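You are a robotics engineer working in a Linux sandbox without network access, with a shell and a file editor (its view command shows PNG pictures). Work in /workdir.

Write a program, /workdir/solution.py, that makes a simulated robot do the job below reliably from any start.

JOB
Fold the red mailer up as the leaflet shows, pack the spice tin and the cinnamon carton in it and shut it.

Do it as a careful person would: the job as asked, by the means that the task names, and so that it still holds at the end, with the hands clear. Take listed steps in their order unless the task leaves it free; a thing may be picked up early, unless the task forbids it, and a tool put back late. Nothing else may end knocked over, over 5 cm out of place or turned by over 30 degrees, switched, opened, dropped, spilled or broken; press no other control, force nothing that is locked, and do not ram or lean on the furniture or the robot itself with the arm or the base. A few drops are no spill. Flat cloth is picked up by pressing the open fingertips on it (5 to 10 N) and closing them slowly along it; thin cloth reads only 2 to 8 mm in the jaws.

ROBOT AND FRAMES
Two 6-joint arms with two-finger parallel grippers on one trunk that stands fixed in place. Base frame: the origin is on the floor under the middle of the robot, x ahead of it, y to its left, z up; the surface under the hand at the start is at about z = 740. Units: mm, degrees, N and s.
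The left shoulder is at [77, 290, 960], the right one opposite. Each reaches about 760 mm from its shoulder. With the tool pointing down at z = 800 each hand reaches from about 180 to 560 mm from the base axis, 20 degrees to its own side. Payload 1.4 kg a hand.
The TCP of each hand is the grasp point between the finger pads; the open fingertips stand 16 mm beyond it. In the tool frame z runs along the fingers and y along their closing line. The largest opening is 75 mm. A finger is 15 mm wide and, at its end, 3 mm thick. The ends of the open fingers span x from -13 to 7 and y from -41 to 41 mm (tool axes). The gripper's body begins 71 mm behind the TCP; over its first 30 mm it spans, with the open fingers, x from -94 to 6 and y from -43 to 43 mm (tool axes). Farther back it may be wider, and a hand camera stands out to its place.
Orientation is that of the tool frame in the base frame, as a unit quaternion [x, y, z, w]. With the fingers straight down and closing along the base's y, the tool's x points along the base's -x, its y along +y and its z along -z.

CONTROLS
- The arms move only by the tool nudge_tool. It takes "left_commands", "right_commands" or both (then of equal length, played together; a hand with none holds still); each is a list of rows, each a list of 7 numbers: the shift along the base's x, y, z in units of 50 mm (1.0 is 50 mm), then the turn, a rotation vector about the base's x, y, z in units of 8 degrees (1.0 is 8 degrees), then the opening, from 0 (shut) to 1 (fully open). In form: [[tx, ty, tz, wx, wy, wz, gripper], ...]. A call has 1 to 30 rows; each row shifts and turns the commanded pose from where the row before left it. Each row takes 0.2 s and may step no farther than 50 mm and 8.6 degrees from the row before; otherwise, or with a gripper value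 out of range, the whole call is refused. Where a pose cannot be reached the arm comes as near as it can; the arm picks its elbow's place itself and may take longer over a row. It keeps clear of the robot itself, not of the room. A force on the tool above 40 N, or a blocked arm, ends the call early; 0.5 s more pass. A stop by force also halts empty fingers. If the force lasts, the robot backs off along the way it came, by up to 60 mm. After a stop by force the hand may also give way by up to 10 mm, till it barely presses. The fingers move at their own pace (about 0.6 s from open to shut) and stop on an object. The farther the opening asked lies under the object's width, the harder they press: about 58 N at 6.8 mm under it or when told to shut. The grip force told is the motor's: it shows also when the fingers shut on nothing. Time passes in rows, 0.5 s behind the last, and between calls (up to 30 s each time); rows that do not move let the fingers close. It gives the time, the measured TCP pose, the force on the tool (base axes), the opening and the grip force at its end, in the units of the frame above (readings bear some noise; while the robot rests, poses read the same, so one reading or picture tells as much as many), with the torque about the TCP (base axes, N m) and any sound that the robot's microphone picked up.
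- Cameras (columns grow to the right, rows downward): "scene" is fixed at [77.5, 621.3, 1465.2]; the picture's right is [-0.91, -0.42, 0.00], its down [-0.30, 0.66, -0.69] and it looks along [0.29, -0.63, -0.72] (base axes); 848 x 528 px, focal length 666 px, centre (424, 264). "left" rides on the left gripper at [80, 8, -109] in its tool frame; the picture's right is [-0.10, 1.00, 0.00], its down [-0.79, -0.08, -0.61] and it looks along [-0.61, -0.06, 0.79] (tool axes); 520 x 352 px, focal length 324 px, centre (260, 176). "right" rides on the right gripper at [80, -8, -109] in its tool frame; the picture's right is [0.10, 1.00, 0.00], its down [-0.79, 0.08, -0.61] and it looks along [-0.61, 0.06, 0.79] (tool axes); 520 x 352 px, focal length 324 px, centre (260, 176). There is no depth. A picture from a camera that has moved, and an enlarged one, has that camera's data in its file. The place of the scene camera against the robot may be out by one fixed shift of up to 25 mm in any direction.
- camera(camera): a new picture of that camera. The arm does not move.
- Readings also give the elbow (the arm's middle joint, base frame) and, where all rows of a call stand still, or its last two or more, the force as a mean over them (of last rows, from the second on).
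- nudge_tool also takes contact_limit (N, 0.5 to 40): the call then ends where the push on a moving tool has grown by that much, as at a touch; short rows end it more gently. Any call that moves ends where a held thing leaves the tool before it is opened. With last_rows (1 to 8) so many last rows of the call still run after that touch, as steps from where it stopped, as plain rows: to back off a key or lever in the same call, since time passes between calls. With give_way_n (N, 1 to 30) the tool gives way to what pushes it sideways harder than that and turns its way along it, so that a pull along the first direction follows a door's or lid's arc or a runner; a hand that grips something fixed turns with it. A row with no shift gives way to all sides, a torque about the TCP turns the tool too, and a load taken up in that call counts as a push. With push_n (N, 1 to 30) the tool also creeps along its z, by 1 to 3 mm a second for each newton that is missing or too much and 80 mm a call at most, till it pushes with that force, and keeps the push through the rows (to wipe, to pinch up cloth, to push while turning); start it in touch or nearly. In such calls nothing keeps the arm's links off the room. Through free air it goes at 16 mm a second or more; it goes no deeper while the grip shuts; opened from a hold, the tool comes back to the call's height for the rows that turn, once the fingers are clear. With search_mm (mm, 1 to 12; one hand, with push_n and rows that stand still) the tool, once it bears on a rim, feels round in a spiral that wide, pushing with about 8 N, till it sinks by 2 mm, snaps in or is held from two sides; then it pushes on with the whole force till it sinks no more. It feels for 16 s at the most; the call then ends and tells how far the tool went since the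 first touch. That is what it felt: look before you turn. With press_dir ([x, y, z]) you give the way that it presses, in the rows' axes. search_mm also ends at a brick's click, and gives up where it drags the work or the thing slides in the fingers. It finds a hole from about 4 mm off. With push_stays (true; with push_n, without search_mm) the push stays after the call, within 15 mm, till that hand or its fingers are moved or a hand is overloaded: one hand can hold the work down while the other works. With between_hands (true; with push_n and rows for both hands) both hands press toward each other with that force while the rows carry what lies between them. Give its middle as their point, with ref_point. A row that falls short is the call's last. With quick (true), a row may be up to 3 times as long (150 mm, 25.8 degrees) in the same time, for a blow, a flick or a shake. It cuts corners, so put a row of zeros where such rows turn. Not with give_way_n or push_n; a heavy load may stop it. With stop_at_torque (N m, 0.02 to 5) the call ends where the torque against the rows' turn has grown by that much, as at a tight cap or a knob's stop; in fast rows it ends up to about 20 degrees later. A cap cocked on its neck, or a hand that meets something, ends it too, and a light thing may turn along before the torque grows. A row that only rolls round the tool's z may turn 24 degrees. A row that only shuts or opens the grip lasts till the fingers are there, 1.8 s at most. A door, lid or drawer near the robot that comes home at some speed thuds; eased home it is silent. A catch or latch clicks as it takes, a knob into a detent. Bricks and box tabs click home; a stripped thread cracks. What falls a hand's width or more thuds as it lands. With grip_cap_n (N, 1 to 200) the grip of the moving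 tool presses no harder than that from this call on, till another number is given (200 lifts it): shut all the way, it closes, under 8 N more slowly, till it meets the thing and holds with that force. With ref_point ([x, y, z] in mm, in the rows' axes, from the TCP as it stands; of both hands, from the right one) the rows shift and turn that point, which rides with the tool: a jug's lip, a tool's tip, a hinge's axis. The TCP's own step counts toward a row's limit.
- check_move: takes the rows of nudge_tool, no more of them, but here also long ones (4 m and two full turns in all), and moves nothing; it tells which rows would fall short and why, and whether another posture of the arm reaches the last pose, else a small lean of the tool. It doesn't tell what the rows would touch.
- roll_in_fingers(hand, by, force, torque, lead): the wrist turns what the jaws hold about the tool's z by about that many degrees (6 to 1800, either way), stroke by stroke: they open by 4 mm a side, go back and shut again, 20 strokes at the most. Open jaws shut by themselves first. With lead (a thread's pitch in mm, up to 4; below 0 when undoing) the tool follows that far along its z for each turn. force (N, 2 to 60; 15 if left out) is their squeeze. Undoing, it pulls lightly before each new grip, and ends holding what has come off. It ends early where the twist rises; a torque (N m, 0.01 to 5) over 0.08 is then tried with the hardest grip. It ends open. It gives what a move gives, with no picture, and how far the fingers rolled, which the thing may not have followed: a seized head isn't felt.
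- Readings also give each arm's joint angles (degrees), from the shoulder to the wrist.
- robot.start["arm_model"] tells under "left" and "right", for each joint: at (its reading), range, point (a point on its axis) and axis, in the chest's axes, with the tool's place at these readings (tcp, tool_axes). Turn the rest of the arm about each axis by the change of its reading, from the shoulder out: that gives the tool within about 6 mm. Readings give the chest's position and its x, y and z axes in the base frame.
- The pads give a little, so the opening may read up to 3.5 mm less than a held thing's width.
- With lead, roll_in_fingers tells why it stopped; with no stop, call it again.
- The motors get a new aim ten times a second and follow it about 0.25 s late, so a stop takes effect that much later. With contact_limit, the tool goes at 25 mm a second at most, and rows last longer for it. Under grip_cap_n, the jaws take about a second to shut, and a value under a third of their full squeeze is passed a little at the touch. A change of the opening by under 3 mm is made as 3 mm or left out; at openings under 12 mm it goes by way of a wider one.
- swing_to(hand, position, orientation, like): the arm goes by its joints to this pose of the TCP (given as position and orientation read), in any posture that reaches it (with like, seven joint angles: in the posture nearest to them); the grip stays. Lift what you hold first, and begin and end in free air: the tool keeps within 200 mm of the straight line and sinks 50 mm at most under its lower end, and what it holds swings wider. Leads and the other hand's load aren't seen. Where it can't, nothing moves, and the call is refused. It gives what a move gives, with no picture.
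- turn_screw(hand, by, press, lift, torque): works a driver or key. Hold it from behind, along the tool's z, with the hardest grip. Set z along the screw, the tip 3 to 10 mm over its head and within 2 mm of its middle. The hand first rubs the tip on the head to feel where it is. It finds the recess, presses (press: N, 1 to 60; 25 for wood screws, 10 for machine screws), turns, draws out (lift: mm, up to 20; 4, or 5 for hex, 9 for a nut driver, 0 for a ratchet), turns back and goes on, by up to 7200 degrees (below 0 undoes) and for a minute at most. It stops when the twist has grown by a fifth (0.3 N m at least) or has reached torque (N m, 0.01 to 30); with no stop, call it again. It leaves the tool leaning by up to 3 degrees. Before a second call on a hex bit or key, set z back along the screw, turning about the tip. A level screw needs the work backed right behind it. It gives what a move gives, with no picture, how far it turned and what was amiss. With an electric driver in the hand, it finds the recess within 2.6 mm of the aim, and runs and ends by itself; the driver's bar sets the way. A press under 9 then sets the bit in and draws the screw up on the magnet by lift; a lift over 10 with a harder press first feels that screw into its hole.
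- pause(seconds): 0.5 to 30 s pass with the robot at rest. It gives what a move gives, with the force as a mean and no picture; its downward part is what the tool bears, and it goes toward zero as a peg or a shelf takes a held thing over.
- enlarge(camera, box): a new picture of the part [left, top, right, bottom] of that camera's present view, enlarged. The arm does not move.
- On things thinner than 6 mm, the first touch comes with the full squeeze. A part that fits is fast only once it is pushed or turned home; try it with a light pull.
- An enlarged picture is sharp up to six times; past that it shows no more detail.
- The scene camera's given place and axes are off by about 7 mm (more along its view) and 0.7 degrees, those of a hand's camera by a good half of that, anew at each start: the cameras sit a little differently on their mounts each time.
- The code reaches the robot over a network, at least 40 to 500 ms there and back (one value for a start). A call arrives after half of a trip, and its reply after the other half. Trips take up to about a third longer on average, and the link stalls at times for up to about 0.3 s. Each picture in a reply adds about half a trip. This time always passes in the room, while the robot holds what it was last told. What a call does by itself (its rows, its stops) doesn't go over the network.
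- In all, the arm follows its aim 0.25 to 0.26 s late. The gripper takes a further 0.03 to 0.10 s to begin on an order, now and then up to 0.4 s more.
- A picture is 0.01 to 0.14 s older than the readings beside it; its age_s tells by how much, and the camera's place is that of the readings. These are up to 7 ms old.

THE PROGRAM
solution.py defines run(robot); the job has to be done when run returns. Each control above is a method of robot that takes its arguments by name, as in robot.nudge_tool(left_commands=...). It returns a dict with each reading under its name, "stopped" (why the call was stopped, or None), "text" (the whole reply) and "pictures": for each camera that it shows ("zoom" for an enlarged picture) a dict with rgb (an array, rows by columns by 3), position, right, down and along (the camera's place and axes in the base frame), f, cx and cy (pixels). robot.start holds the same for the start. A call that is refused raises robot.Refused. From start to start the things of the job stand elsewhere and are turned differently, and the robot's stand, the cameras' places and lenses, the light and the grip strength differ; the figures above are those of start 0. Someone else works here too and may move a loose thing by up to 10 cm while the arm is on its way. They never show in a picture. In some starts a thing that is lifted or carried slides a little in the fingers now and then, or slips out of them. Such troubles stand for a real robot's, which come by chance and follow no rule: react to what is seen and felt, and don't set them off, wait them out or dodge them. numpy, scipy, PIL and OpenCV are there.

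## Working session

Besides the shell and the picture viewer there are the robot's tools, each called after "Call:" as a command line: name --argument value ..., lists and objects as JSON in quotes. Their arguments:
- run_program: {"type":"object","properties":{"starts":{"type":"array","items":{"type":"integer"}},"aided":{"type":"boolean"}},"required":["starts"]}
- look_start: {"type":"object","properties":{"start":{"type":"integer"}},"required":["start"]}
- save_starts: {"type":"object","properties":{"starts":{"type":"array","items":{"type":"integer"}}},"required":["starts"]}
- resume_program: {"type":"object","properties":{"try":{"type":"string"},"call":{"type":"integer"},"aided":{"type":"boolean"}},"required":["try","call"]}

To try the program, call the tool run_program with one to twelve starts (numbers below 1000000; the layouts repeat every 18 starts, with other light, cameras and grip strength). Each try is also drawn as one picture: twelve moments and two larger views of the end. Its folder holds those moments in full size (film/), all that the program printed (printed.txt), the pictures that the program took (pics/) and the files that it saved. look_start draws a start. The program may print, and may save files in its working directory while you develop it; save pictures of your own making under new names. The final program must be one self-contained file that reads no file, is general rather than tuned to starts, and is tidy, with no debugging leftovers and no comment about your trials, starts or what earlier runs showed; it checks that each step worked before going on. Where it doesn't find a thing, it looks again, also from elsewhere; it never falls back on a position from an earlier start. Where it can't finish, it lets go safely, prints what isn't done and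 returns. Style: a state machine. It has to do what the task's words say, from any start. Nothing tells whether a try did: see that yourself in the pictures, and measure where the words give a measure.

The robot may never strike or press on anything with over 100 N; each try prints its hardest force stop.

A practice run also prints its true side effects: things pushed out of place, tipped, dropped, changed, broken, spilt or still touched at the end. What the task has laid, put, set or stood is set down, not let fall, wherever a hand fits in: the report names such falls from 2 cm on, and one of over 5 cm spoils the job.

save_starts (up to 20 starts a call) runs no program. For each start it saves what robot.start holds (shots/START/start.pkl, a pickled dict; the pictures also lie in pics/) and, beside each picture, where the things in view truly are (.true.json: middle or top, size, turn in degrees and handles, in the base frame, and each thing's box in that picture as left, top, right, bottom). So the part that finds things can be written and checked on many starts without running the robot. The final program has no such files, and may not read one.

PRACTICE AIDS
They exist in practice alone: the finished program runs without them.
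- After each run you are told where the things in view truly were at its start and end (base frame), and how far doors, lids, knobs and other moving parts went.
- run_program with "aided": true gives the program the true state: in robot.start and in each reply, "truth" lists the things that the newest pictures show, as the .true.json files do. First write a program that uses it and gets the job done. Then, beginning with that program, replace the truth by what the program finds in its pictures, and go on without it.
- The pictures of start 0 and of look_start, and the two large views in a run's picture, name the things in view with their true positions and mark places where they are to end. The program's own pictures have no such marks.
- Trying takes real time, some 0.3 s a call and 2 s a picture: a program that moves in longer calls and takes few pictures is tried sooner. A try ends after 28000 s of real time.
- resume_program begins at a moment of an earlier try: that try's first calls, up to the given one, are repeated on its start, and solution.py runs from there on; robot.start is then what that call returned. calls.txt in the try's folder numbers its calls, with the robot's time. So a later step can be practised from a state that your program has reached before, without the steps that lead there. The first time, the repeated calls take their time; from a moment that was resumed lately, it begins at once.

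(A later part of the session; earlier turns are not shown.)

```bash
cd /workdir; cat src/d_hands.py
```

```text
# ---------------------------------------------------------------- hand poses
# Poses in the mailer's frame are written for the left hand; `sided` mirrors them for the right.

BENCH = vec(385, 0, 0)
FLIP = np.diag([1.0, -1, 1, 1])
SETTING_TIME = 4


def sided(hand, T):
    return T if hand == "left" else FLIP @ T @ FLIP


def flat_hand(lean, swing=0.0, forward=0.0):
    """Fingers closing along v and camera to the front; tipped to the front, leant out, then swung round to the front."""
    return rot(Z, swing) @ rot(X, -lean) @ rot(Y, -forward) @ DOWN


def edge_hand(lean, forward=0.0):
    """Fingers closing along u and camera to the side; leant out to the side, then to the front."""
    return rot(Y, -forward) @ rot(X, -lean) @ frame(-Z, Y)


def overhand(lean):
    """Like edge_hand, but with the camera on the inner side, where the fingers have their straight edge."""
    return edge_hand(lean) @ rot(Z, 180)


def tip_at(point, rotation, tip=TIP):
    return pose(np.asarray(point, float) - rotation @ tip, rotation)


LID_VIEW = tip_at((10, 150, 230), edge_hand(22))


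def finger(rotation, direction, opening=OPEN):
    """The tip, in the tool's frame, of the finger that lies farther in this direction."""
    return TIP + np.sign(rotation[:, 1] @ direction) * opening / 2 * Y


def standing(u, v, rotation):
    """The pose with the fingertips' lower corner on the card."""
    return tip_at((u, v, CARD), rotation, vec(0.5 - 5.5 * np.sign(rotation[2, 0]), 0, TIP[2]))


def front_hold(angle, radius=26):
    """The pose that pinches the front wall, standing at this angle, with the fingertips this far from its crease."""
    return about(vec(-HALF_DEPTH, 0, CARD / 2), Y, angle - 90) @ tip_at((-HALF_DEPTH, 58, radius), edge_hand(30))


def astride(v, z, lean, opening=SHUT):
    """The pose for work on a side wall, given by where the inner fingertip is."""
    rotation = flat_hand(lean, 0, 22)
    return tip_at((-22, v, z), rotation, finger(rotation, -Y, opening))


def upright_by(angle):
    """The direction that is tipped by this angle from straight up toward the front."""
    return vec(-sin(angle), 0, cos(angle))


def on_lid(angle, radius, v, out=CARD / 2):
    """A point on the outside of the lid, lowered by this angle, this far from its hinge."""
    return vec(HALF_DEPTH, v, HEIGHT + CARD / 2) + radius * upright_by(angle) + out * upright_by(angle - 90)


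def lid_press(lid, radius, forward=-8, opening=OPEN):
    """The pose in which the rear one of the open fingers lies on the lid."""
    rotation = edge_hand(35, forward)
    return tip_at(on_lid(lid, radius, -5), rotation, finger(rotation, X, opening) + 4 * X)


def raised(T, height):
    return pose(height * Z) @ T


def backed(T, distance):
    """The pose drawn back along the fingers."""
    return T @ pose(-distance * Z)


def down(newtons):
    return -newtons * Z


def laid(place, height=0.0):
    return pose((*place[:2], TABLE + height), rot(Z, place[2]))


def grasp(lean):
    """The pose, in a pack's frame, that holds it across its middle, leaning toward the camera's side."""
    return tip_at((0, 0, 11), flat_hand(0, 0, lean))


def clear_of_lid(u):
    """How far a hand that reaches into the mailer at u has to lean to the front for its wrist to clear the upright lid."""
    return np.degrees(np.arcsin(np.clip((u + 28) / 190, 0, 0.5)))


def bearing(hand, place):
    """The direction, in degrees, in which this arm reaches out to a place."""
    return np.degrees(np.arctan2(place[1] - SIGN[hand] * 300, place[0] - 60))


def nearer_hand(place):
    return "left" if place[1] > 0 else "right"


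def easiest(options, ease, enough=10):
    """The first option that is easy enough, or else the one that comes nearest to that."""
    return max(options, key=lambda option: min(ease(option), enough))


def wing_reach(place):
    """With the flat blank at this place: the hand nearer to a wing, how far it tips back to prise it, and the room left."""
    def ease(tip_back):
        return min(room(hand, laid(place) @ sided(hand, tip_at((190, 110, 12), flat_hand(-rock, 0, tip_back)))) for rock in (0, 22))

    hand = min(HANDS, key=lambda side: np.linalg.norm(apply(laid(place), (190, SIGN[side] * 143, 0))[:2] - (77, SIGN[side] * 290)))
    return hand, easiest((5, 12, 20), ease, 6), max(map(ease, (5, 12, 20)))


def handiness(place):
    """Above 0 where the flat blank has a wing within reach and leaves both hands room in front of the trunk."""
    return min(wing_reach(place)[2] - 5, (place[0] - 215 * abs(sin(place[2])) - 230) / 2)


# ---------------------------------------------------------------- moves and looks that the steps share

class Hands:
    def __init__(self, robot):
        self.rig = Rig(robot)
        self.holder = self.load = None
        self.last_seen, self.set_in = {}, set()

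    @property
    def belief(self):
        return self.rig.belief

    def angle(self, crease):
        return self.belief.angles[crease]

    def at(self, hand, T):
        return self.belief.box @ sided(hand, T)

    def towards(self, hand, direction):
        return self.belief.box[:3, :3] @ (vec(1, SIGN[hand], 1) * direction)

    def room(self, hand, *poses):
        return min(room(hand, self.at(hand, T)) for T in poses)

    def unturned(self, hand):
        """The turn that takes most of the mailer's heading out of a hand's pose."""
        return rot(Z, -0.6 * SIGN[hand] * self.belief.place[2])

    def is_at(self, place, shift, turn):
        miss = self.belief.place - place
        return np.hypot(*miss[:2]) < shift and abs(miss[2]) < turn

    def has_card(self, hand):
        return 0.8 < self.rig.width(hand) < 8

    def go(self, hand, *poses, **options):
        return self.rig.path(hand).to(*[self.at(hand, T) for T in poses], **options)

    def swing(self, hand, goal, **options):
        """The path to a pose in the base frame that rolls the wrist the way its joint can go."""
        path = self.rig.path(hand)
        start = path.last[0]
        _, _, axes, angles = arm_posture(hand, start)
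        roll = arm_posture(hand, goal)[3][5] - angles[5]
        if abs(roll) > 110:
            path.to(pose((start + goal)[:3, 3] / 2, rot(axes[5], roll / 2) @ start[:3, :3]), **options)
        return path.to(goal, **options)

    def press(self, hand, T, newtons, grip=SHUT):
        """The path that comes down gently on the card at T and presses on it."""
        return (self.go(hand, raised(T, 70), grip=grip).to(self.at(hand, raised(T, 12)))
                .to(self.at(hand, raised(T, -2)), step=5).to(self.at(hand, T), push=down(newtons)))

    def braced(self, path):
        """Plays one hand's path while the other, which holds the mailer, counters its sideways push."""
        T, opening, force = self.rig.row[OTHER[path.hand]]
        rows = [(T, opening, force * Z - push * (1, 1, 0)) for _, _, push in path.rows]
        self.rig.run(path, Path(OTHER[path.hand], rows[-1], rows))

    def rise(self, hand, height):
        path = self.rig.path(hand)
        return path.to(path.last[0]).to(raised(path.last[0], height))

    def let_go(self, hand):
        """Opens a hand a little and draws it back along its fingers, then up."""
        rig = self.rig
        rig.relax(hand, rig.row[hand][1])
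        start = rig.row[hand][0]
        rig.try_run(rig.path(hand).stay(0.4).stay(0.6, grip=min(rig.width(hand) + 14, OPEN)), grip_cap_n=200)
        if start[2, 3] < TABLE + 190:
            ways = [[backed(start, back), raised(backed(start, back), up)] for back in (70, 35, 0) for up in (90, 50, 20)]
            rig.try_run(rig.path(hand).to(*easiest(ways, lambda way: min(room(hand, T) for T in way), 2), step=20))

    # ------------------------------------------------------------ the mailer

    def lookout(self, hand):
        return tip_at((0, 215, 160), self.unturned(hand) @ edge_hand(4))

    def measure(self, views, shift, expected):
        """Fits the mailer's place and the creases named, each given as (expected, least, most). Tells if it fits."""
        belief, before = self.belief, (self.belief.state.copy(), self.belief.cov.copy())
        creases = {name.replace("_", " "): angles for name, angles in expected.items()}
        for name, (angle, _, _) in creases.items():
            belief.expect_angle(name, angle, 5)
        belief.expect_place(belief.place, min(shift, 40), min(shift / 3, 10))
        if shift > 40:
            belief.expect_place(belief.search_place(views, belief.place, shift, 54), 40, 10)
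        for _ in range(2 if creases else 1):
            if 8 < shift <= 40:
                belief.expect_place(belief.search_place(views, belief.place, 42, 18), 6, 2)
            for name, (_, least, most) in creases.items():
                belief.scan_angle(views, name, np.arange(least, most + 1, 4.0))
        views = sorted(views, key=lambda view: -(view.card > 0).sum())
        counts = [shift > 40 and belief.fit(view, belief.search_place([view], belief.place, 42, 6)) or belief.fit(view) for view in views]
        if max(counts) > 25:
            return True
        belief.state, belief.cov = before
        for view in views:
            belief.aim_view(view)
        return False

    def inspect(self, hands=HANDS, shift=6, **expected):
        views = [self.rig.look(hand) for hand in hands]
        require(self.measure(views, shift, expected) or self.measure(views, 30, expected), "the mailer is not where it should be")

    def look_over(self, **options):
        self.rig.run(*[self.swing(hand, self.at(hand, self.lookout(hand)), grip=SHUT) for hand in HANDS])
        self.inspect(**options)

    def look_at_lid(self, **expected):
        self.rig.run(*[self.go(hand, LID_VIEW, grip=OPEN) for hand in HANDS])
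        self.inspect(shift=12, **expected)

    def overview(self, x=340, y=140, yaw=0, z=1000, middle=0):
        """Takes both hands high over the table and gives their pictures."""
        rig = self.rig
        rig.run(*[self.swing(hand, pose((x, middle + SIGN[hand] * y, z), flat_hand(0, SIGN[hand] * yaw)), grip=OPEN) for hand in HANDS])
        return [rig.look(hand) for hand in HANDS]

    def calibrate(self):
        """A good fit of the blank in a hand's picture shows how far that arm truly stands from where it reads."""
        belief, unsure = self.belief, set(HANDS)
        for x, yaw in ((295, -25), (280, 0), (310, -50)):
            for view in self.overview(x, 115, yaw, 955, np.clip(belief.place[1], -90, 90)):
                if belief.fit(view, belief.search_place([view], belief.place, 56, 12)) > 70:
                    unsure.discard(view.camera)
            if not unsure:
                return
        raise Snag("a hand's camera gets no good view of the blank")

    def find_mailer(self, **expected):
        for viewpoint in ((340, 140), (290, 150, -20), (330, 260, -60)):
            if self.measure(self.overview(*viewpoint) + [self.rig.look("scene")], 224, expected):
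                return
        raise Snag("the mailer is nowhere to be seen")

    def hold_front(self, hand, angle=86):
        """Pinches the front wall upright and presses the mailer down on the bench; the other hand then lets go of it."""
        rig, belief, before = self.rig, self.belief, self.holder
        if before == hand:
            return
        first = min(self.angle("front"), angle)
        rig.run(self.go(hand, pose(80 * upright_by(90 - first)) @ front_hold(first), grip=40)
                .to(self.at(hand, front_hold(first)), step=25).stay(1.0, grip=SHUT))
        require(self.has_card(hand), "the front wall is not in the jaws")
        if before is None and not (first > 80 and self.is_at(BENCH, 12, 3)):
            rig.run(self.go(hand, front_hold(angle), push=down(4)))
            belief.expect_place(BENCH, 8, 3)
            belief.expect_angle("front", angle, 0.5)
            rig.run(self.go(hand, front_hold(angle), push=down(3), step=10, turn=3))
        rig.run(self.go(hand, front_hold(angle), push=down(18)))
        self.release_front()
        self.holder = hand

    def release_front(self):
        if self.holder:
            path, self.holder = self.rig.path(self.holder), None
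            self.rig.run(path.to(path.last[0]).stay(0.6, grip=40).to(raised(path.last[0], 80)))

    def prise(self, hand, flap, edge, outward, camera_side, tip_back, most):
        """One open finger pins the card, the other pinches a flat flap's edge and rocks it up; it stays a little raised."""
        rig, gap = self.rig, 6
        upright = rot(np.cross(Z, camera_side), tip_back) @ frame(-Z, camera_side)
        pin, bite = edge + (gap - OPEN) * outward + CARD * Z, OPEN - gap

        def rocked(angle, opening=OPEN):
            return tip_at(pin, rot(np.cross(outward, Z), angle) @ upright, finger(upright, -outward, opening) + 4 * X)

        def pinching(angle, opening):
            return trim @ self.at(hand, rocked(angle, opening))

        def settle(first):
            """Rocks the hand from this angle until the pinning finger takes the load from the one on the table."""
            rig.run(rig.path(hand).to(raised(pinching(first, OPEN), 10), step=8).to(raised(pinching(first, OPEN), 3), step=5))
            for angle in np.arange(first, 2.5):
                rig.run(rig.path(hand).to(pinching(angle, OPEN), step=5, push=down(12)).stay(0.2))
                if np.cross(self.towards(hand, outward), Z) @ rig.reading[hand + "_ft_torque"] < -0.1:
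                    break
            return settle(first - 4) if angle == first > -12 else angle

        most = next((a for a in range(most, 16, -4) if self.room(hand, rocked(a)) > 5), 16)
        rig.run(self.go(hand, raised(rocked(0), 100), raised(rocked(0), 60), grip=OPEN))
        self.inspect([hand], 8)
        level = -2
        for attempt in range(5):
            if self.angle(flap) > (7 if attempt else 14):
                return
            rig.run(self.go(hand, raised(rocked(level - 3), 14), step=25))
            trim = pose(rig.lag(hand) * (1, 1, 0))
            level = settle(level - 3.5)
            for start, angle in ((level - 0.5, 20), (level, most)):
                rig.try_run(rig.path(hand).to(pinching(start, OPEN), push=down(18)).to(pinching(start, bite), push=down(18), grip=bite - 3)
                            .stay(0.6).stay(1.0, grip=bite - 22), grip_cap_n=11)
                rig.try_run(rig.path(hand).to(pinching(start + 4, bite), push=down(18), turn=2)
                            .to(pinching(angle, bite - angle / 8), push=down(18)).stay(0.2))
                rig.try_run(rig.path(hand).stay(0.4, grip=OPEN).to(pinching(angle / 2, OPEN), push=down(6)))
            rig.run(self.rise(hand, 15).to(self.at(hand, raised(rocked(0), 60))), grip_cap_n=200)
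            self.inspect([hand], 4, **{flap: (9, 0, 60)})
        require(self.angle(flap) > 7, f"the {flap} does not come off the table")

    def take_wing(self, hand, beside):
        """Pinches a wing of the upright lid, while the other hand plays the path beside."""
        hold = self.wing_hold(self.angle("back"), min(self.angle(hand + " wing"), 20))
        self.rig.run(self.go(hand, pose((-50, 30, 0)) @ backed(hold, 60), backed(hold, 60), grip=OPEN), beside)
        self.rig.run(self.go(hand, hold, step=25).stay(1.0, grip=SHUT))
        require(self.has_card(hand), "the lid's wing is not in the jaws")
        return hold

    def wing_hold(self, back, wing):
        poses = panel_poses({"back": back, "lid": self.angle("lid"), "left wing": wing})
        return poses["left wing"] @ tip_at((188, 108, CARD / 2), rot(Y, 90) @ edge_hand(50))

    def leave_wing(self, hand, hold):
        outside = backed(hold, 60)
        self.rig.run(self.rig.path(hand).stay(0.4, grip=OPEN).to(self.at(hand, outside), self.at(hand, pose((-60, 30, 0)) @ outside)))

    # ------------------------------------------------------------ the packs

    def stand_by(self, hand):
        return self.swing(hand, pose((350, SIGN[hand] * 270, 930), flat_hand(0, -SIGN[hand] * 45)), grip=OPEN)

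    def in_mailer(self, place):
        """A pack's place in the mailer's frame."""
        u, v, _ = apply(inv(self.belief.box), (*place[:2], TABLE))
        return vec(u, v, (place[2] - self.belief.place[2]) % 180)

    def is_inside(self, place):
        return self.angle("front") > 80 and (abs(self.in_mailer(place)[:2]) < (HALF_DEPTH, HALF_WIDTH)).all()

    def grip_for(self, hand, place):
        """How best to take a pack: the place with its heading turned to suit the wrist, the lean, and the room left."""
        def ease(option):
            hold = laid(option[0]) @ grasp(option[1])
            return min(room(hand, hold), room(hand, raised(hold, 45)), 12 + option[1])

        options = [(vec(*place[:2], place[2] + turn), lean) for lean in (14, 22, 8, 30, 0, -10) for turn in (0, 180)]
        best = easiest(options, ease)
        return (*best, ease(best))

    def close_look(self, hand, ware, place, aside):
        """Brings a hand's camera over a place, or this far aside from it to shift any glare, and gives what it sees of the pack."""
        if self.is_inside(place):
            self.rig.run(self.go(hand, self.lookout(hand), tip_at((-10, 52, 145), edge_hand(1, 7)), grip=OPEN))
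            view = self.rig.look(hand)
            self.rig.run(self.go(hand, self.lookout(hand)))
            self.measure([view], 6, {})
            return ware.sight(view, inside=True)
        turned, lean, _ = self.grip_for(hand, place)
        headings = (turned[2], bearing(hand, place), bearing(hand, place) - SIGN[hand] * 60)
        viewpoints = [laid((*place[:2], heading)) @ grasp(tilt) @ pose((back, aside, -105))
                      for back in (50, 100, 150) for heading in headings for tilt in (min(lean, 14), 20, -10)]
        viewpoint = easiest(viewpoints, lambda T: room(hand, T), 6)
        self.rig.run(self.swing(hand, viewpoint, grip=OPEN))
        return ware.sight(self.rig.look(hand))

    def clues(self, ware):
        """Places where the pack may be: where it was last, then what ever more pictures show."""
        if ware.name in self.last_seen:
            yield self.belief.place if ware.name in self.set_in else self.last_seen[ware.name]
        for viewpoint in ((330, 330), (340, 200, 50), (290, 150, -20), (300, 400, -50)):
            views = self.overview(*viewpoint) + [self.rig.look("scene")]
            for place, misfit in sorted((ware.sight(view) for view in views), key=lambda sighting: sighting[1]):
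                if place is not None:
                    yield place

    def find(self, ware):
        """The pack's place as a hand's camera sees it from close by, and that hand."""
        for place in self.clues(ware):
            for aside, tolerance in ((0, 2.5), (40, 3), (-40, 4.5)):
                if not (170 < place[0] < 760 and abs(place[1]) < 680):
                    break
                aim, hand = place, nearer_hand(place)
                place, misfit = self.close_look(hand, ware, aim, aside)
                if place is None:
                    break
                if misfit < (6 if self.is_inside(place) else tolerance) and np.linalg.norm((place - aim)[:2]) < 45:
                    self.last_seen[ware.name] = place
                    return place, hand
        raise Snag(f"the {ware.name} is nowhere to be seen")

    def rake(self, hand, place):
        """Presses shut fingertips on a pack that is out of reach and draws it nearer. Gives where it should then be."""
        way = -vec(cos(bearing(hand, place)), sin(bearing(hand, place)), 0)
        distance = easiest(range(30, 121, 15), lambda far: self.grip_for(hand, place + far * way)[2], 14)
        touches = [laid((*place[:2], bearing(hand, place))) @ tip_at((0, 0, Ware.THICK), flat_hand(-SIGN[hand] * lean, -SIGN[hand] * 90))
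                   for lean in (20, 35, 50, 60)]
        touch = easiest(touches, lambda T: min(room(hand, T), room(hand, raised(T, 40))))
        drawn = pose(distance * way) @ touch
        self.rig.run(self.swing(hand, raised(touch, 40), grip=SHUT).to(raised(touch, 8), step=15).to(touch, step=4, push=down(5))
                     .to(drawn, step=8, push=down(5) + 2 * way).stay(0.2).to(raised(drawn, 50), step=15))
        return place + distance * way

    def fetch(self, ware):
        """Finds a pack and, where it lies too far out, draws it within reach. Gives its place and the hand to take it."""
        for _ in range(4):
            place, hand = self.find(ware)
            if place[0] < 450 or self.is_inside(place) or self.grip_for(hand, place)[2] > 4:
                return place, hand
            self.last_seen[ware.name] = self.rake(hand, place)
        raise Snag(f"the {ware.name} is out of reach")

    def has_ware(self, hand, ware):
        return abs(self.rig.width(hand) - ware.width) < 7

    def take(self, hand, ware, hold, opening=OPEN):
        """Shuts the jaws on a pack at this pose of the base frame and lifts it a little."""
        rig = self.rig
        self.set_in.discard(ware.name)
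        rig.run(self.swing(hand, backed(hold, 45), grip=opening).to(hold, step=10))
        require(rig.lag(hand)[2] > -5, f"a finger came down on the {ware.name}")
        rig.run(rig.path(hand).stay(1.4, grip=SHUT), grip_cap_n=20)
        self.load = (hand, ware, hold)
        self.carry(rig.path(hand).to(raised(hold, 22), step=10))

    def carry(self, path):
        hand, ware, _ = self.load
        try:
            self.rig.run(path, carrying=True)
        finally:
            tool = self.rig.tool(hand)
            self.last_seen[ware.name] = vec(*tool[:2, 3], np.degrees(np.arctan2(-tool[0, 1], tool[1, 1])))
        require(self.has_ware(hand, ware), f"the {ware.name} is not in the jaws")

    def set_down(self, T, spread):
        """Lowers the pack until it bears, opens the jaws by this much and draws them out along the fingers."""
        rig, (hand, ware, _) = self.rig, self.load
        self.carry(rig.path(hand).to(T, step=5, push=down(3)).stay(0.4))
        require(rig.lag(hand)[2] > -16, f"the {ware.name} came down on something")
        self.load = None
        rig.run(rig.path(hand).stay(0.8, grip=rig.width(hand) + spread).to(backed(T, 25), step=8).to(backed(T, 70), step=15), grip_cap_n=200)

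    def put_back(self):
        """Returns a pack that is still in the jaws to where it was taken from."""
        if self.load and self.has_ware(*self.load[:2]):
            hand, _, hold = self.load
            self.rig.relax(hand, SHUT)
            over = [raised(T, TABLE + 115 - T[2, 3]) for T in (self.rig.tool(hand), hold)]
            self.carry(self.rig.path(hand).to(*over, raised(hold, 12), step=20))
            self.set_down(hold, 12)
        self.load = None
```

```bash
cd /workdir; cat src/c_motion.py src/a_geometry.py
```

```text
# ---------------------------------------------------------------- moving the arms

class Snag(Exception):
    """A step did not go as planned."""


def require(condition, otherwise):
    if not condition:
        raise Snag(otherwise)


STIFFNESS = vec(80, 80, 80, 20, 15, 10)
FRICTION = vec(0.12, 0.5, 0.4, 0.2, 0.28, 0.2)
OPEN, SHUT = 75.0, 0.0
TIP = vec(2, 0, 16)


def row_size(a, b):
    return vec(np.linalg.norm(b[:3, 3] - a[:3, 3]), np.linalg.norm(turn_between(a, b)))


class Path:
    """Rows for one hand: the true pose wanted, the opening, and the force that the fingertips are to exert."""

    def __init__(self, hand, last, rows=()):
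        self.hand, self.last, self.rows = hand, last, list(rows)

    def to(self, *poses, step=42, turn=7.5, grip=None, push=(0, 0, 0)):
        for goal in poses:
            start, opening, force = self.last
            count = int(np.ceil(max(*row_size(start, goal) / (step, turn), np.linalg.norm(force - push) / 4, 1)))
            self.rows += [(blend(start, goal, share), opening if grip is None else grip, force + share * (push - force))
                          for share in np.arange(1, count + 1) / count]
            self.last = self.rows[-1]
        return self

    def stay(self, seconds, grip=None):
        self.last = (self.last[0], self.last[1] if grip is None else grip, self.last[2])
        self.rows += [self.last] * int(round(seconds / 0.2))
        return self


class Rig:
    """The two arms and their cameras, driven in true poses."""

    def __init__(self, robot):
        self.robot, self.reading = robot, dict(robot.start)
        self.belief = Belief({hand: inv(self.read(hand)) @ self.view(hand).told for hand in HANDS})
        self.aim, self.row, self.sense, self.clicks = {}, {}, {}, 0
        for hand in HANDS:
            self.restart(hand, self.width(hand))

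    def restart(self, hand, opening):
        """Takes the motors' aim to be where the hand stands, as it is at the start and after a stop."""
        self.aim[hand], self.sense[hand] = self.read(hand), np.zeros(6)
        self.relax(hand, opening)

    def relax(self, hand, opening):
        """Lets the next path begin where the hand stands, with no force."""
        self.row[hand] = (self.tool(hand), opening, np.zeros(3))

    def call(self, control, **arguments):
        reply = getattr(self.robot, control)(**arguments)
        self.clicks += str(reply.get("heard")).count("click")
        self.reading.update(reply)
        return reply

    def read(self, hand):
        return pose(self.reading[hand + "_position"], Rotation.from_quat(self.reading[hand + "_orientation"]).as_matrix())

    def tool(self, hand):
        return self.belief.true_tool(hand, self.read(hand))

    def width(self, hand):
        return self.reading[hand + "_gripper_width"]

    def lag(self, hand):
        """From where the fingertips are to where they should be."""
        return apply(self.row[hand][0], TIP) - apply(self.tool(hand), TIP)

    def view(self, camera):
        return View(camera, self.reading["pictures"][camera])

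    def true_up(self, hand):
        """In free air a hand stands where it is told to, so a clear miss is an error in what its aim is taken to be."""
        read, wanted, aim = self.read(hand), self.belief.reading_for(hand, self.row[hand][0]), self.aim[hand]
        if (row_size(read, wanted) > (4.5, 1.5)).any():
            self.aim[hand] = blend(aim, pose((aim + read - wanted)[:3, 3], read[:3, :3] @ wanted[:3, :3].T @ aim[:3, :3]), 0.8)

    def look(self, camera):
        self.call("camera", camera=camera)
        if camera in HANDS:
            self.true_up(camera)
        view = self.view(camera)
        self.belief.aim_view(view)
        return view

    def path(self, hand):
        return Path(hand, self.row[hand])

    def aims(self, hand, rows):
        """The motors' aims for these rows: offset so that the soft joints overcome their friction and exert the force."""
        aims, sense = [], self.sense[hand]
        before = arm_posture(hand, self.belief.reading_for(hand, self.row[hand][0]))[3]
        for goal, _, force in rows:
            aim = self.belief.reading_for(hand, goal)
            _, points, axes, angles = arm_posture(hand, aim)
            sense, before = np.clip(sense + (angles - before) / 0.35, -1, 1), angles
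            torques = (axes * np.cross(apply(aim, TIP) - points, force)).sum(1) / 1000
            for point, axis, offset in reversed(list(zip(points, axes, np.degrees(torques / STIFFNESS) + FRICTION * sense))):
                aim = about(point, axis, offset) @ aim
            if arm_posture(hand, aim)[0] < -7:
                raise Snag(f"the {hand} hand cannot reach {np.round(goal[:3, 3])}")
            aims.append((aim, sense))
        return aims

    def steps(self, rows):
        """The rows cut into steps that nudge_tool takes: for each the number of its row and the aims at its end."""
        plans = {hand: self.aims(hand, rows[hand]) for hand in rows}
        steps, before = [], dict(self.aim)
        for number in range(len(next(iter(rows.values())))):
            aims = {hand: plans[hand][number][0] for hand in rows}
            parts = 1 + int(max(np.max(row_size(before[hand], aims[hand]) / (49.5, 8.5)) for hand in rows))
            steps += [(number, {hand: blend(before[hand], aims[hand], part / parts) for hand in rows})
                      for part in range(1, parts + 1)]
            before = aims
        return steps, plans

    def send(self, steps, rows, options):
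        """One call of nudge_tool. Gives its reply, and how many of the steps it began."""
        before, commands = dict(self.aim), {hand: [] for hand in rows}
        for number, aims in steps:
            for hand, aim in aims.items():
                commands[hand].append([*(aim - before[hand])[:3, 3] / 50, *turn_between(before[hand], aim) / 8,
                                       rows[hand][number][1] / OPEN])
            before = aims
        reply = self.call("nudge_tool", **{hand + "_commands": np.array(commands[hand]).tolist() for hand in rows}, **options)
        short = {hand: str(reply[key]) for key in reply for hand in rows if key.startswith(hand + " hand out of reach")}
        row = re.search(r"row (\d+)", reply["stopped"] or "".join(short.values()))
        count = min(int(row[1]), len(steps)) if row else len(steps)
        before = steps[count - 2][1] if count > 1 else dict(self.aim)
        number, aims = steps[count - 1]
        self.aim.update(aims)
        self.row.update({hand: rows[hand][number] for hand in rows})
        for hand, text in short.items():
            missing = vec(*re.search(r"short by ([\d.]+) mm and ([\d.]+) deg", text).groups())
            shares = 1 - np.minimum(missing / (row_size(before[hand], aims[hand]) + 1e-6), 1)
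            self.aim[hand] = pose(blend(before[hand], aims[hand], shares[0])[:3, 3], blend(before[hand], aims[hand], shares[1])[:3, :3])
            goal = [aims[hand] for row, aims in steps if row == number][-1]
            if (row_size(self.aim[hand], goal) > (16, 10)).any():
                raise Snag(f"the {hand} hand falls short: {text}")
        return reply, count

    def run(self, *paths, carrying=False, **options):
        """Plays the paths together. Card that springs out of the jaws is no reason to stop; a lost load is."""
        length = max(len(path.rows) for path in paths)
        rows = {path.hand: path.rows + [path.last] * (length - len(path.rows)) for path in paths}
        while length:
            steps, plans = self.steps(rows)
            reply, count = self.send(steps[:30], rows, options)
            done = steps[count - 1][0] + 1
            self.sense.update({hand: plans[hand][done - 1][1] for hand in rows})
            if count < len(steps) and count == 30:
                done = steps[count][0]
            if reply["stopped"]:
                done -= 1
                rows = {hand: rows.get(hand, [self.row[hand]] * length) for hand in HANDS}
                for hand in HANDS:
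                    self.restart(hand, self.row[hand][1])
                if carrying or "held thing" not in reply["stopped"]:
                    raise Snag(f"a move ended early: {reply['stopped']}")
            rows, length = {hand: rest[done:] for hand, rest in rows.items()}, length - done

    def try_run(self, path, **options):
        """Plays a path that may well end early; the other hand then takes up its hold again."""
        hold = self.path(OTHER[path.hand]).stay(0.2)
        try:
            self.run(path, **options)
        except Snag:
            self.run(hold)

    def wait(self, seconds):
        self.call("pause", seconds=seconds)
import copy
import re

import cv2
import numpy as np
from scipy.optimize import least_squares
from scipy.spatial.transform import Rotation

# ---------------------------------------------------------------- geometry (mm, degrees)

X, Y, Z = np.eye(3)
TABLE = 740.0
HANDS = ("left", "right")
SIGN = {"left": 1, "right": -1}
OTHER = {"left": "right", "right": "left"}


def vec(*values):
    return np.array(values, float)


def unit(v):
    return np.asarray(v, float) / np.linalg.norm(v)


def sin(degrees):
    return np.sin(np.radians(degrees))


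def cos(degrees):
    return np.cos(np.radians(degrees))


def rot(axis, degrees):
    return cv2.Rodrigues(np.asarray(axis, float) * np.radians(degrees))[0]


def turn_between(a, b):
    """Rotation vector, in degrees, that turns pose a into pose b."""
    return Rotation.from_matrix(b[:3, :3] @ a[:3, :3].T).as_rotvec(degrees=True)


def pose(position=(0, 0, 0), rotation=np.eye(3)):
    T = np.eye(4)
    T[:3, :3], T[:3, 3] = rotation, position
    return T


def inv(T):
    return pose(-T[:3, 3] @ T[:3, :3], T[:3, :3].T)


def apply(T, points):
    return np.asarray(points, float) @ T[:3, :3].T + T[:3, 3]


def about(point, axis, degrees):
    R = rot(axis, degrees)
    return pose(point - R @ point, R)


def twist(six):
    return pose(six[:3], rot(six[3:], 1.0))


def frame(z, x):
    z = unit(z)
    x = unit(x - z * np.dot(x, z))
    return np.column_stack([x, np.cross(z, x), z])


def blend(a, b, share):
    return pose(a[:3, 3] + share * (b[:3, 3] - a[:3, 3]), rot(turn_between(a, b), share) @ a[:3, :3])


DOWN = frame(-Z, -X)

# ---------------------------------------------------------------- the arms

JOINT_LOW = vec(-148, -88, 2, -88, 2, -118)
JOINT_HIGH = vec(173, 118, 175, 88, 178, 118)
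UPPER_ARM, FOREARM, WRIST_LINK = 264.0, 252.24, 73.9


def arm_posture(hand, T):
    """For a tool pose: the room left to the nearest limit, and a point on and the axis of each joint."""
    mirror = vec(1, SIGN[hand], 1)
    x, z = T[:3, 0] * mirror, T[:3, 2] * mirror
    base = vec(60, 300, 960)
    wrist = T[:3, 3] * mirror - 166.5 * z - 44 * x
    out = unit((wrist - base) * vec(1, 1, 0))
    across = vec(-out[1], out[0], 0)
    link = unit(z - (z @ across) * across)
    normal = np.cross(link, across)
    shoulder, fore_end = base + 20 * out, wrist - WRIST_LINK * link
    r, h = (fore_end - shoulder) @ out, (fore_end - shoulder)[2]
    bend = np.arccos(np.clip((r * r + h * h - UPPER_ARM ** 2 - FOREARM ** 2) / (2 * UPPER_ARM * FOREARM), -1, 1))
    lift = np.arctan2(r, h) - np.arctan2(FOREARM * np.sin(bend), UPPER_ARM + FOREARM * np.cos(bend))
    elbow = shoulder + UPPER_ARM * (np.sin(lift) * out + np.cos(lift) * Z)
    pitch = np.arctan2(link @ out, link[2]) % (2 * np.pi)
    bend += np.radians(13.76)
    angles = np.degrees([-np.arctan2(out[1], out[0]), lift, bend, pitch - lift - bend,
                         np.arccos(-z @ across), np.arctan2(np.cross(normal, x) @ z, -normal @ x)])
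    spare = min((angles - JOINT_LOW).min(), (JOINT_HIGH - angles).min(), (505 - np.hypot(r, h)) / 2)
    points = np.array([base, shoulder, elbow, fore_end, wrist, wrist]) * mirror
    axes = np.array([-Z, across, across, across, normal, -z]) * mirror * SIGN[hand]
    return spare, points, axes, angles


HULL = np.array([(x, side * y, z) for side in (1, -1)
                 for x, y, z in ((110, 20, -103), (110, 20, -131), (-94, 43, -54), (-94, 43, -101),
                                 (6, 43, -71), (-74, 25, -195), (-14, 25, -195))])
TRUNK_FRONT, TRUNK_TOP = 158.0, 884.0


def room(hand, T):
    """How far a tool pose keeps from the arm's limits (degrees) and from the trunk's plate (2 mm to a degree)."""
    hull = apply(T, HULL)
    return min(arm_posture(hand, T)[0], np.maximum(hull[:, 0] - TRUNK_FRONT, hull[:, 2] - TRUNK_TOP).min() / 2)


# ---------------------------------------------------------------- the mailer
# Its frame lies on the table under the middle of the floor: u toward the lid, v to the left.

CARD = 2.8
HALF_DEPTH, HALF_WIDTH, HEIGHT, LID = 59.0, 98.3, 65.0, 114.5


def mirrored(half):
    return half + [(u, -v) for u, v in half[::-1] if v]


def blank_panels():
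    """name: (parent, a point of its crease, its direction away from the crease, its outline), all when flat."""
    panels = {
        "floor": (None, (0, 0), (0, 0), mirrored([(59, 98.3), (-59, 98.3)])),
        "front": ("floor", (-59, 0), (-1, 0), mirrored([(-59, 95.5), (-124, 95.5), (-124, 10), (-117, 7), (-114, 0)])),
        "back": ("floor", (59, 0), (1, 0), mirrored([(124, 95.5), (59, 95.5)])),
        "lid": ("back", (124, 0), (1, 0), mirrored([(238.5, 87.8), (124, 87.8)])),
        "tuck": ("lid", (238.5, 0), (1, 0),
                 mirrored([(296.5, 59), (294.7, 68.2), (289.5, 76), (281.7, 81.2), (272.5, 83), (238.5, 83)])),
    }
    ear = [(121.3, 95), (119.3, 125.5), (106, 150.2), (65.3, 150.2), (62, 146.7), (62, 95)]
    wing = [(231.3, 87), (211.8, 143.3), (174.5, 143.3), (160, 134.5), (148.7, 124.8), (138.5, 114.5),
            (131, 105), (127.5, 96), (127.5, 87)]
    for side, s in SIGN.items():
        for name, parent, v, outline in (
                ("front ear", "front", 95, [(-u, v) for u, v in ear]),
                ("back ear", "back", 95, ear),
                ("wing", "lid", 87, wing),
                ("outer", "floor", 98.3, [(60.2, 98.3), (60.2, 163.4), (-60.2, 163.4), (-60.2, 98.3)]),
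                ("top", side + " outer", 163.4, [(56, 163.4), (56, 170.2), (-56, 170.2), (-56, 163.4)]),
                ("inner", side + " top", 170.2, [(56, 170.2), (52.7, 233.3), (-52.7, 233.3), (-56, 170.2)])):
            panels[f"{side} {name}"] = (parent, (0, s * v), (0, s), [(a, s * b) for a, b in outline])
    return {name: (parent, vec(*crease, CARD / 2), vec(*away, 0), np.array(outline, float))
            for name, (parent, crease, away, outline) in panels.items()}


PANELS = blank_panels()
CREASES = [name for name in PANELS if name != "floor"]
CREASE_AXIS = {name: np.cross(PANELS[name][2], Z) for name in CREASES}


def panel_poses(angles):
    """Where each panel's flat coordinates lie in the mailer's frame when it is folded by these angles."""
    poses = {"floor": np.eye(4)}
    for name in CREASES:
        parent, crease = PANELS[name][:2]
        poses[name] = poses[parent] @ about(crease, CREASE_AXIS[name], angles.get(name, 0.0))
    return poses


def slab(outline, low, high):
    return np.array([[(u, v, z) for u, v in outline] for z in (low, high)], float)


SLABS = {name: slab(panel[3], 0, CARD) for name, panel in PANELS.items()}
```

```bash
cd /workdir; for s in 72 76 77 79 80 81 82 85 88 89; do echo "== $s"; grep -A3 -- '--- bend_back' runs/088_start$s/trace.txt | grep -E 'swing_lid' | cut -c1-175 | head -4; done; sed -n 58,62p runs/088_start72/calls.txt | cut -c1-1500
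```

```text
== 72
 60 107.2 swing_lid l:[167 175  30] lag[0 0 0] F[ 1  0 -1] w0 r:[ -3 -63  12] lag[0 0 0] F[0 0 0] w0 <stopped:stopped in row 19 (right hand): the arm was blocked (hand on some
 69 128.8 swing_lid l:[167 176  24] lag[-1 -1  1] F[-4 -2  1] w0 r:[-12 -68   1] lag[5 1 4] F[-2 -1 16] w0 <stops so far:1> [398 4 741 3 t0] 
 70 132.8 swing_lid l:[ 7 55 97] lag[6 3 4] F[6 0 0] w0 r:[ -7 -71   2] lag[0 4 3] F[-4 -2 18] w0 <stops so far:1> [409 0 741 -3 t0] BW=126 LLW=25 lid=4 RLW=-8
== 76
 68 121.1 swing_lid l:[166 176  26] lag[ 0 -1  1] F[-9 -2  2] w0 r:[-14 -70  -1] lag[7 3 6] F[ 0 -1 18] w0 [416 3 741 3 t0] 
 69 125.1 swing_lid l:[10 56 97] lag[4 2 4] F[7 1 0] w0 r:[ -8 -72   1] lag[1 6 4] F[-6 -3 16] w0 [429 -1 741 -4 t0] BW=128 LLW=23 lid=3 RLW=-8
== 77
 76 135.9 swing_lid l:[-10  70   1] lag[ 3 -3  4] F[-3  2 18] w0 r:[ 166 -177   27] lag[-1  2  1] F[-9  3  2] w0 [403 -3 741 1 t0] 
 77 140.1 swing_lid l:[-4 72  3] lag[-3 -5  2] F[-4  1 13] w0 r:[ 17 -53 105] lag[-3 -5 -4] F[7 0 2] w0 [413 1 741 7 t0] BW=120 lid=-1 RLW=25 TF=-4
 88 168.9 swing_lid l:[-11 187   4] lag[ 3 -2  1] F[-2  2 24] w75 r:[ 143 -177   82] lag[-1  2 -2] F[-6  1  1] w0 <stops so far:1> [413 1 742 7 t0] 
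 89 173.1 swing_lid l:[-10 186   5] lag[ 2 -1  1] F[-7  2 20] w74 r:[-18 -52  64] lag[13 -6  0] F[ 0 -1  5] w0 <stops so far:1> [413 0 742 7 t0] BW=137 LBE=-2 lid=10 RBE=-2
== 79
 86 141.6 swing_lid l:[-1 66 10] lag[0 0 0] F[1 0 1] w0 r:[ 163 -177   28] lag[0 0 0] F[0 0 0] w0 <stopped:stopped in row 19 (left hand): the arm was blocked (hand on somethin
 95 162.4 swing_lid l:[-14  69  -2] lag[ 7 -3  7] F[-2 -1 18] w0 r:[ 169 -174   26] lag[-3 -1  0] F[-5  1  1] w0 <stops so far:1> [401 -3 741 -2 t0] 
 96 166.4 swing_lid l:[-9 71  0] lag[ 1 -5  5] F[-3  2 17] w0 r:[ 21 -54 107] lag[-7 -4 -6] F[ 7 -2  4] w0 <stops so far:1> [412 1 741 5 t0] BW=120 lid=-3 RLW=25 TF=-5
== 80
 84 157.3 swing_lid l:[167 174  29] lag[-2  1 -1] F[ 3 -1  0] w0 r:[-14 -71  -2] lag[7 4 7] F[ 0  0 18] w0 [403 -1 741 2 t0] 
 85 161.5 swing_lid l:[ 5 54 95] lag[9 4 6] F[0 1 0] w0 r:[ -8 -74   0] lag[0 7 5] F[-4 -2 15] w0 [412 -5 741 -4 t0] BW=126 LLW=25 lid=4 RLW=-6
 96 190.7 swing_lid l:[139 174  84] lag[0 1 0] F[-6 -1  1] w0 r:[ -12 -189    1] lag[4 4 4] F[-2 -2 22] w75 <stops so far:1> [409 -8 742 -4 t0] 
 97 194.9 swing_lid l:[-17  51  64] lag[12  7  0] F[-1  0  5] w0 r:[ -11 -187    2] lag[3 2 4] F[-6 -2 20] w74 <stops so far:1> [409 -7 741 -4 t0] BW=138 LBE=-3 lid=11 RBE=-3
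== 81
 79 160.1 swing_lid l:[-15  64   0] lag[8 3 5] F[ 0 -2 16] w0 r:[ 166 -175   27] lag[0 0 0] F[-8  2  2] w0 [411 0 741 -2 t0] 
 80 164.4 swing_lid l:[-10  69   2] lag[ 2 -2  3] F[-3  1 17] w0 r:[ 23 -54 109] lag[-10  -4  -8] F[ 8 -1  4] w0 <the left forearm leant:> [423 6 741 7 t0] BW=120 lid=-4 RLW=2
== 82
102 230.2 swing_lid l:[-4 62 10] lag[0 0 0] F[ 1 -1  1] w0 r:[ 167 -173   33] lag[0 0 0] F[1 0 0] w0 <stopped:stopped in row 19 (left hand): the arm was blocked (hand on somet
111 254.6 swing_lid l:[-13  69  -1] lag[ 5 -2  6] F[-2  1 17] w0 r:[ 163 -174   26] lag[ 3 -1 -1] F[-2  1  2] w0 <stops so far:1> [399 4 741 -1 t0] 
112 259.0 swing_lid l:[-6 72  1] lag[-1 -5  4] F[-5  2 15] w0 r:[ 25 -56 107] lag[-11  -2  -6] F[ 7 -1  3] w0 <stops so far:1> [410 8 741 6 t0] BW=121 lid=-3 RLW=26 TF=-6
== 85
 76 168.4 swing_lid l:[167 174  22] lag[0 0 0] F[1 0 0] w0 r:[ -4 -65   8] lag[0 0 0] F[0 0 1] w0 <stopped:stopped in row 19 (right hand): the arm was blocked (hand on somethi
 85 193.0 swing_lid l:[166 175  22] lag[0 0 1] F[-4 -1  2] w0 r:[-13 -69  -2] lag[6 3 7] F[ 0  0 17] w0 <stops so far:1> [411 11 741 0 t0] 
 86 197.4 swing_lid l:[ 21  56 105] lag[-7  2 -4] F[4 1 1] w0 r:[ -8 -72   0] lag[0 5 5] F[-4 -2 17] w0 <stops so far:1> [419 7 741 -5 t0] BW=119 LLW=26 lid=-3 TF=-5
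 97 229.7 swing_lid l:[145 176  80] lag[-2 -1 -2] F[-4 -1  1] w0 r:[ -11 -189    1] lag[3 4 5] F[-2 -2 22] w74 <stops so far:2> [417 5 742 -5 t0] 
== 88
 85 189.9 swing_lid l:[169 174  23] lag[-2  1  0] F[-8 -2  1] w0 r:[-15 -71  -2] lag[8 4 6] F[-1  1 17] w0 [409 1 741 0 t0] 
 86 194.2 swing_lid l:[ 4 55 96] lag[10  3  5] F[ 5  0 -1] w0 r:[ -9 -73   1] lag[2 6 4] F[-4 -2 15] w0 [418 -4 741 -6 t0] BW=128 lid=4 RLW=-5
 97 226.4 swing_lid l:[136 176  89] lag[ 1 -1 -2] F[-4 -1  1] w0 r:[ -12 -188    2] lag[4 3 3] F[-3 -1 23] w75 <stops so far:1> [415 -6 742 -6 t0] 
 98 230.8 swing_lid l:[-22  52  64] lag[17  6 -1] F[0 1 7] w0 r:[ -12 -187    3] lag[4 2 2] F[-5 -2 20] w74 <stops so far:1> [415 -6 741 -6 t0] BW=138 LBE=-3 lid=13 RBE=-3
== 89
 77 133.6 swing_lid l:[-5 68  3] lag[0 0 0] F[ 1 -1 -1] w0 r:[ 170 -174   27] lag[0 0 0] F[0 0 0] w0 <stopped:stopped in row 19 (left hand): the arm was blocked (hand on somet
 86 154.3 swing_lid l:[-10  74  -1] lag[ 2 -7  6] F[-4  1 18] w0 r:[ 168 -177   22] lag[-1  2  0] F[-4  1  2] w0 <stops so far:1> [389 5 741 1 t0] 
 87 158.4 swing_lid l:[-6 75 -1] lag[-1 -8  6] F[-5  0 14] w0 r:[  5 -56  95] lag[ 9 -2  6] F[4 1 0] w0 <stops so far:1> [399 9 741 6 t0] BW=128 LLW=-5 lid=2 RLW=26
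 98 186.1 swing_lid l:[-11 189   3] lag[ 3 -4  2] F[-3  1 22] w74 r:[ 139 -174   86] lag[-2 -1  1] F[-3  1  1] w0 <stops so far:2> [399 9 742 6 t0] 
58 101.4 s camera
59 101.6 s camera
60 107.2 s nudge_tool
61 109.1 s nudge_tool
62 111.5 s nudge_tool
```

```bash
cd /workdir; cat dev/tr.sh; cat dev/build.py; ls dev; ls runs/088_start72 runs/088_start72/film
```

```text
#!/bin/bash
# tr.sh RUN [from-call] [to-call] [width]
cd /workdir; [ "$1" = last ] && r=$(ls -d runs/* | tail -1) || r=$(ls -d runs/$1 runs/$1* 2>/dev/null | head -1)
python3 - $r ${2:-0} ${3:-9999} ${4:-170} <<'P'
import sys,re
r,a,b,w=sys.argv[1],*map(int,sys.argv[2:]);n=0
for l in open(r+'/trace.txt'):
    m=re.match(r' *(\d+) +[\d.]+ (.*)',l)
    if m: n=int(m[1]);l=f'{n} {m[2]}'
    if not a<=n<=b or re.search(r' camera \w+ *(<.*)?$',l) or l.startswith('  File'): continue
    l=re.sub(r' +',' ',re.sub(r'\[ +','[',l.strip()));l=re.sub(r' [lr](fe|be|o|t|i)=(90|89|91)','',l).replace(' 741 ',' ').replace(' t0]',']');l=re.sub(r'<stops so far[^>]*> ?','',l)
    print(l[:w])
P
"""build.py [extra.py ...] [--resume RUN CALL] [--begin STATE] [--stop a,b] [--final]"""
import sys,glob,pickle,base64,zlib
a=sys.argv[1:]
def opt(n,k):
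    if n not in a: return None
    i=a.index(n);v=a[i+1:i+1+k];del a[i:i+1+k];return v
res,beg,stop,final=opt('--resume',2),opt('--begin',1),opt('--stop',1),opt('--final',0)
src=''.join(open(f).read() for f in sorted(glob.glob('src/*.py')))
if final is None:
    R=None
    if res:
        run=sorted(glob.glob('runs/%s*'%res[0]))[-1];R=base64.b64encode(zlib.compress(pickle.load(open(run+'/snaps.pkl','rb'))[int(res[1])])).decode();print(run)
    src+='\nRESUME=%r\nBEGIN=%r\nSTOP=%r\n'%(R,beg and beg[0],stop[0].split(',') if stop else [])+open('dev/harness.py').read()+''.join('\n'+open('dev/'+f).read() for f in a)
compile(src,'solution.py','exec');open('solution.py','w').write(src)
a1.py
a10.py
a11.py
a2.py
a3.py
a4.py
a5.py
a6.py
a7.py
a8.py
a9.py
build.py
bw.py
cl.py
e1.py
e2.py
e3.py
e4.py
e5.py
e6.py
geo0.py
hand.py
harness.py
ld.py
lib0.py
lp.py
mk.py
mk2.sh
mock.py
model.py
mont.py
pnp.pkl
pnp.py
pr.py
r1.py
rect.py
sv.py
t1.py
tk.sh
tr.sh
w.py
ws.py
x1.py
x10.py
x11.py
x12.py
x13.py
x14.py
x2.py
x3.py
x4.py
x5.py
x6.py
x7.py
x8.py
x9.py
runs/088_start72:
calls.txt
film
film.png
fit_007_left.jpg
fit_007_right.jpg
fit_007_scene.jpg
fit_010_left.jpg
fit_010_right.jpg
fit_027_left.jpg
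fit_043_left.jpg
fit_052_left.jpg
fit_052_right.jpg
fit_059_left.jpg
fit_059_right.jpg
fit_068_left.jpg
fit_068_right.jpg
fit_068_scene.jpg
fit_076_left.jpg
fit_076_right.jpg
fit_086_left.jpg
fit_086_right.jpg
fit_094_left.jpg
fit_094_right.jpg
fit_097_left.jpg
fit_112_left.jpg
fit_121_right.jpg
fit_130_right.jpg
fit_142_left.jpg
fit_146_left.jpg
fit_189_left.jpg
fit_189_right.jpg
fit_193_right.jpg
fit_206_right.jpg
fit_211_left.jpg
fit_215_left.jpg
fit_228_right.jpg
fit_231_left.jpg
fit_236_right.jpg
fit_239_left.jpg
fit_239_right.jpg
fit_254_left.jpg
fit_254_right.jpg
fit_258_right.jpg
fit_269_left.jpg
fit_269_right.jpg
fit_273_left.jpg
fit_284_left.jpg
fit_284_right.jpg
fit_295_left.jpg
fit_295_right.jpg
fit_298_left.jpg
fit_327_left.jpg
fit_327_right.jpg
pics
printed.txt
snaps.pkl
solution.py
trace.txt

runs/088_start72/film:
00_0s.png
01_16s.png
02_61s.png
03_87s.png
04_120s.png
05_168s.png
06_219s.png
07_307s.png
08_383s.png
09_474s.png
10_658s.png
11_711s.png
```

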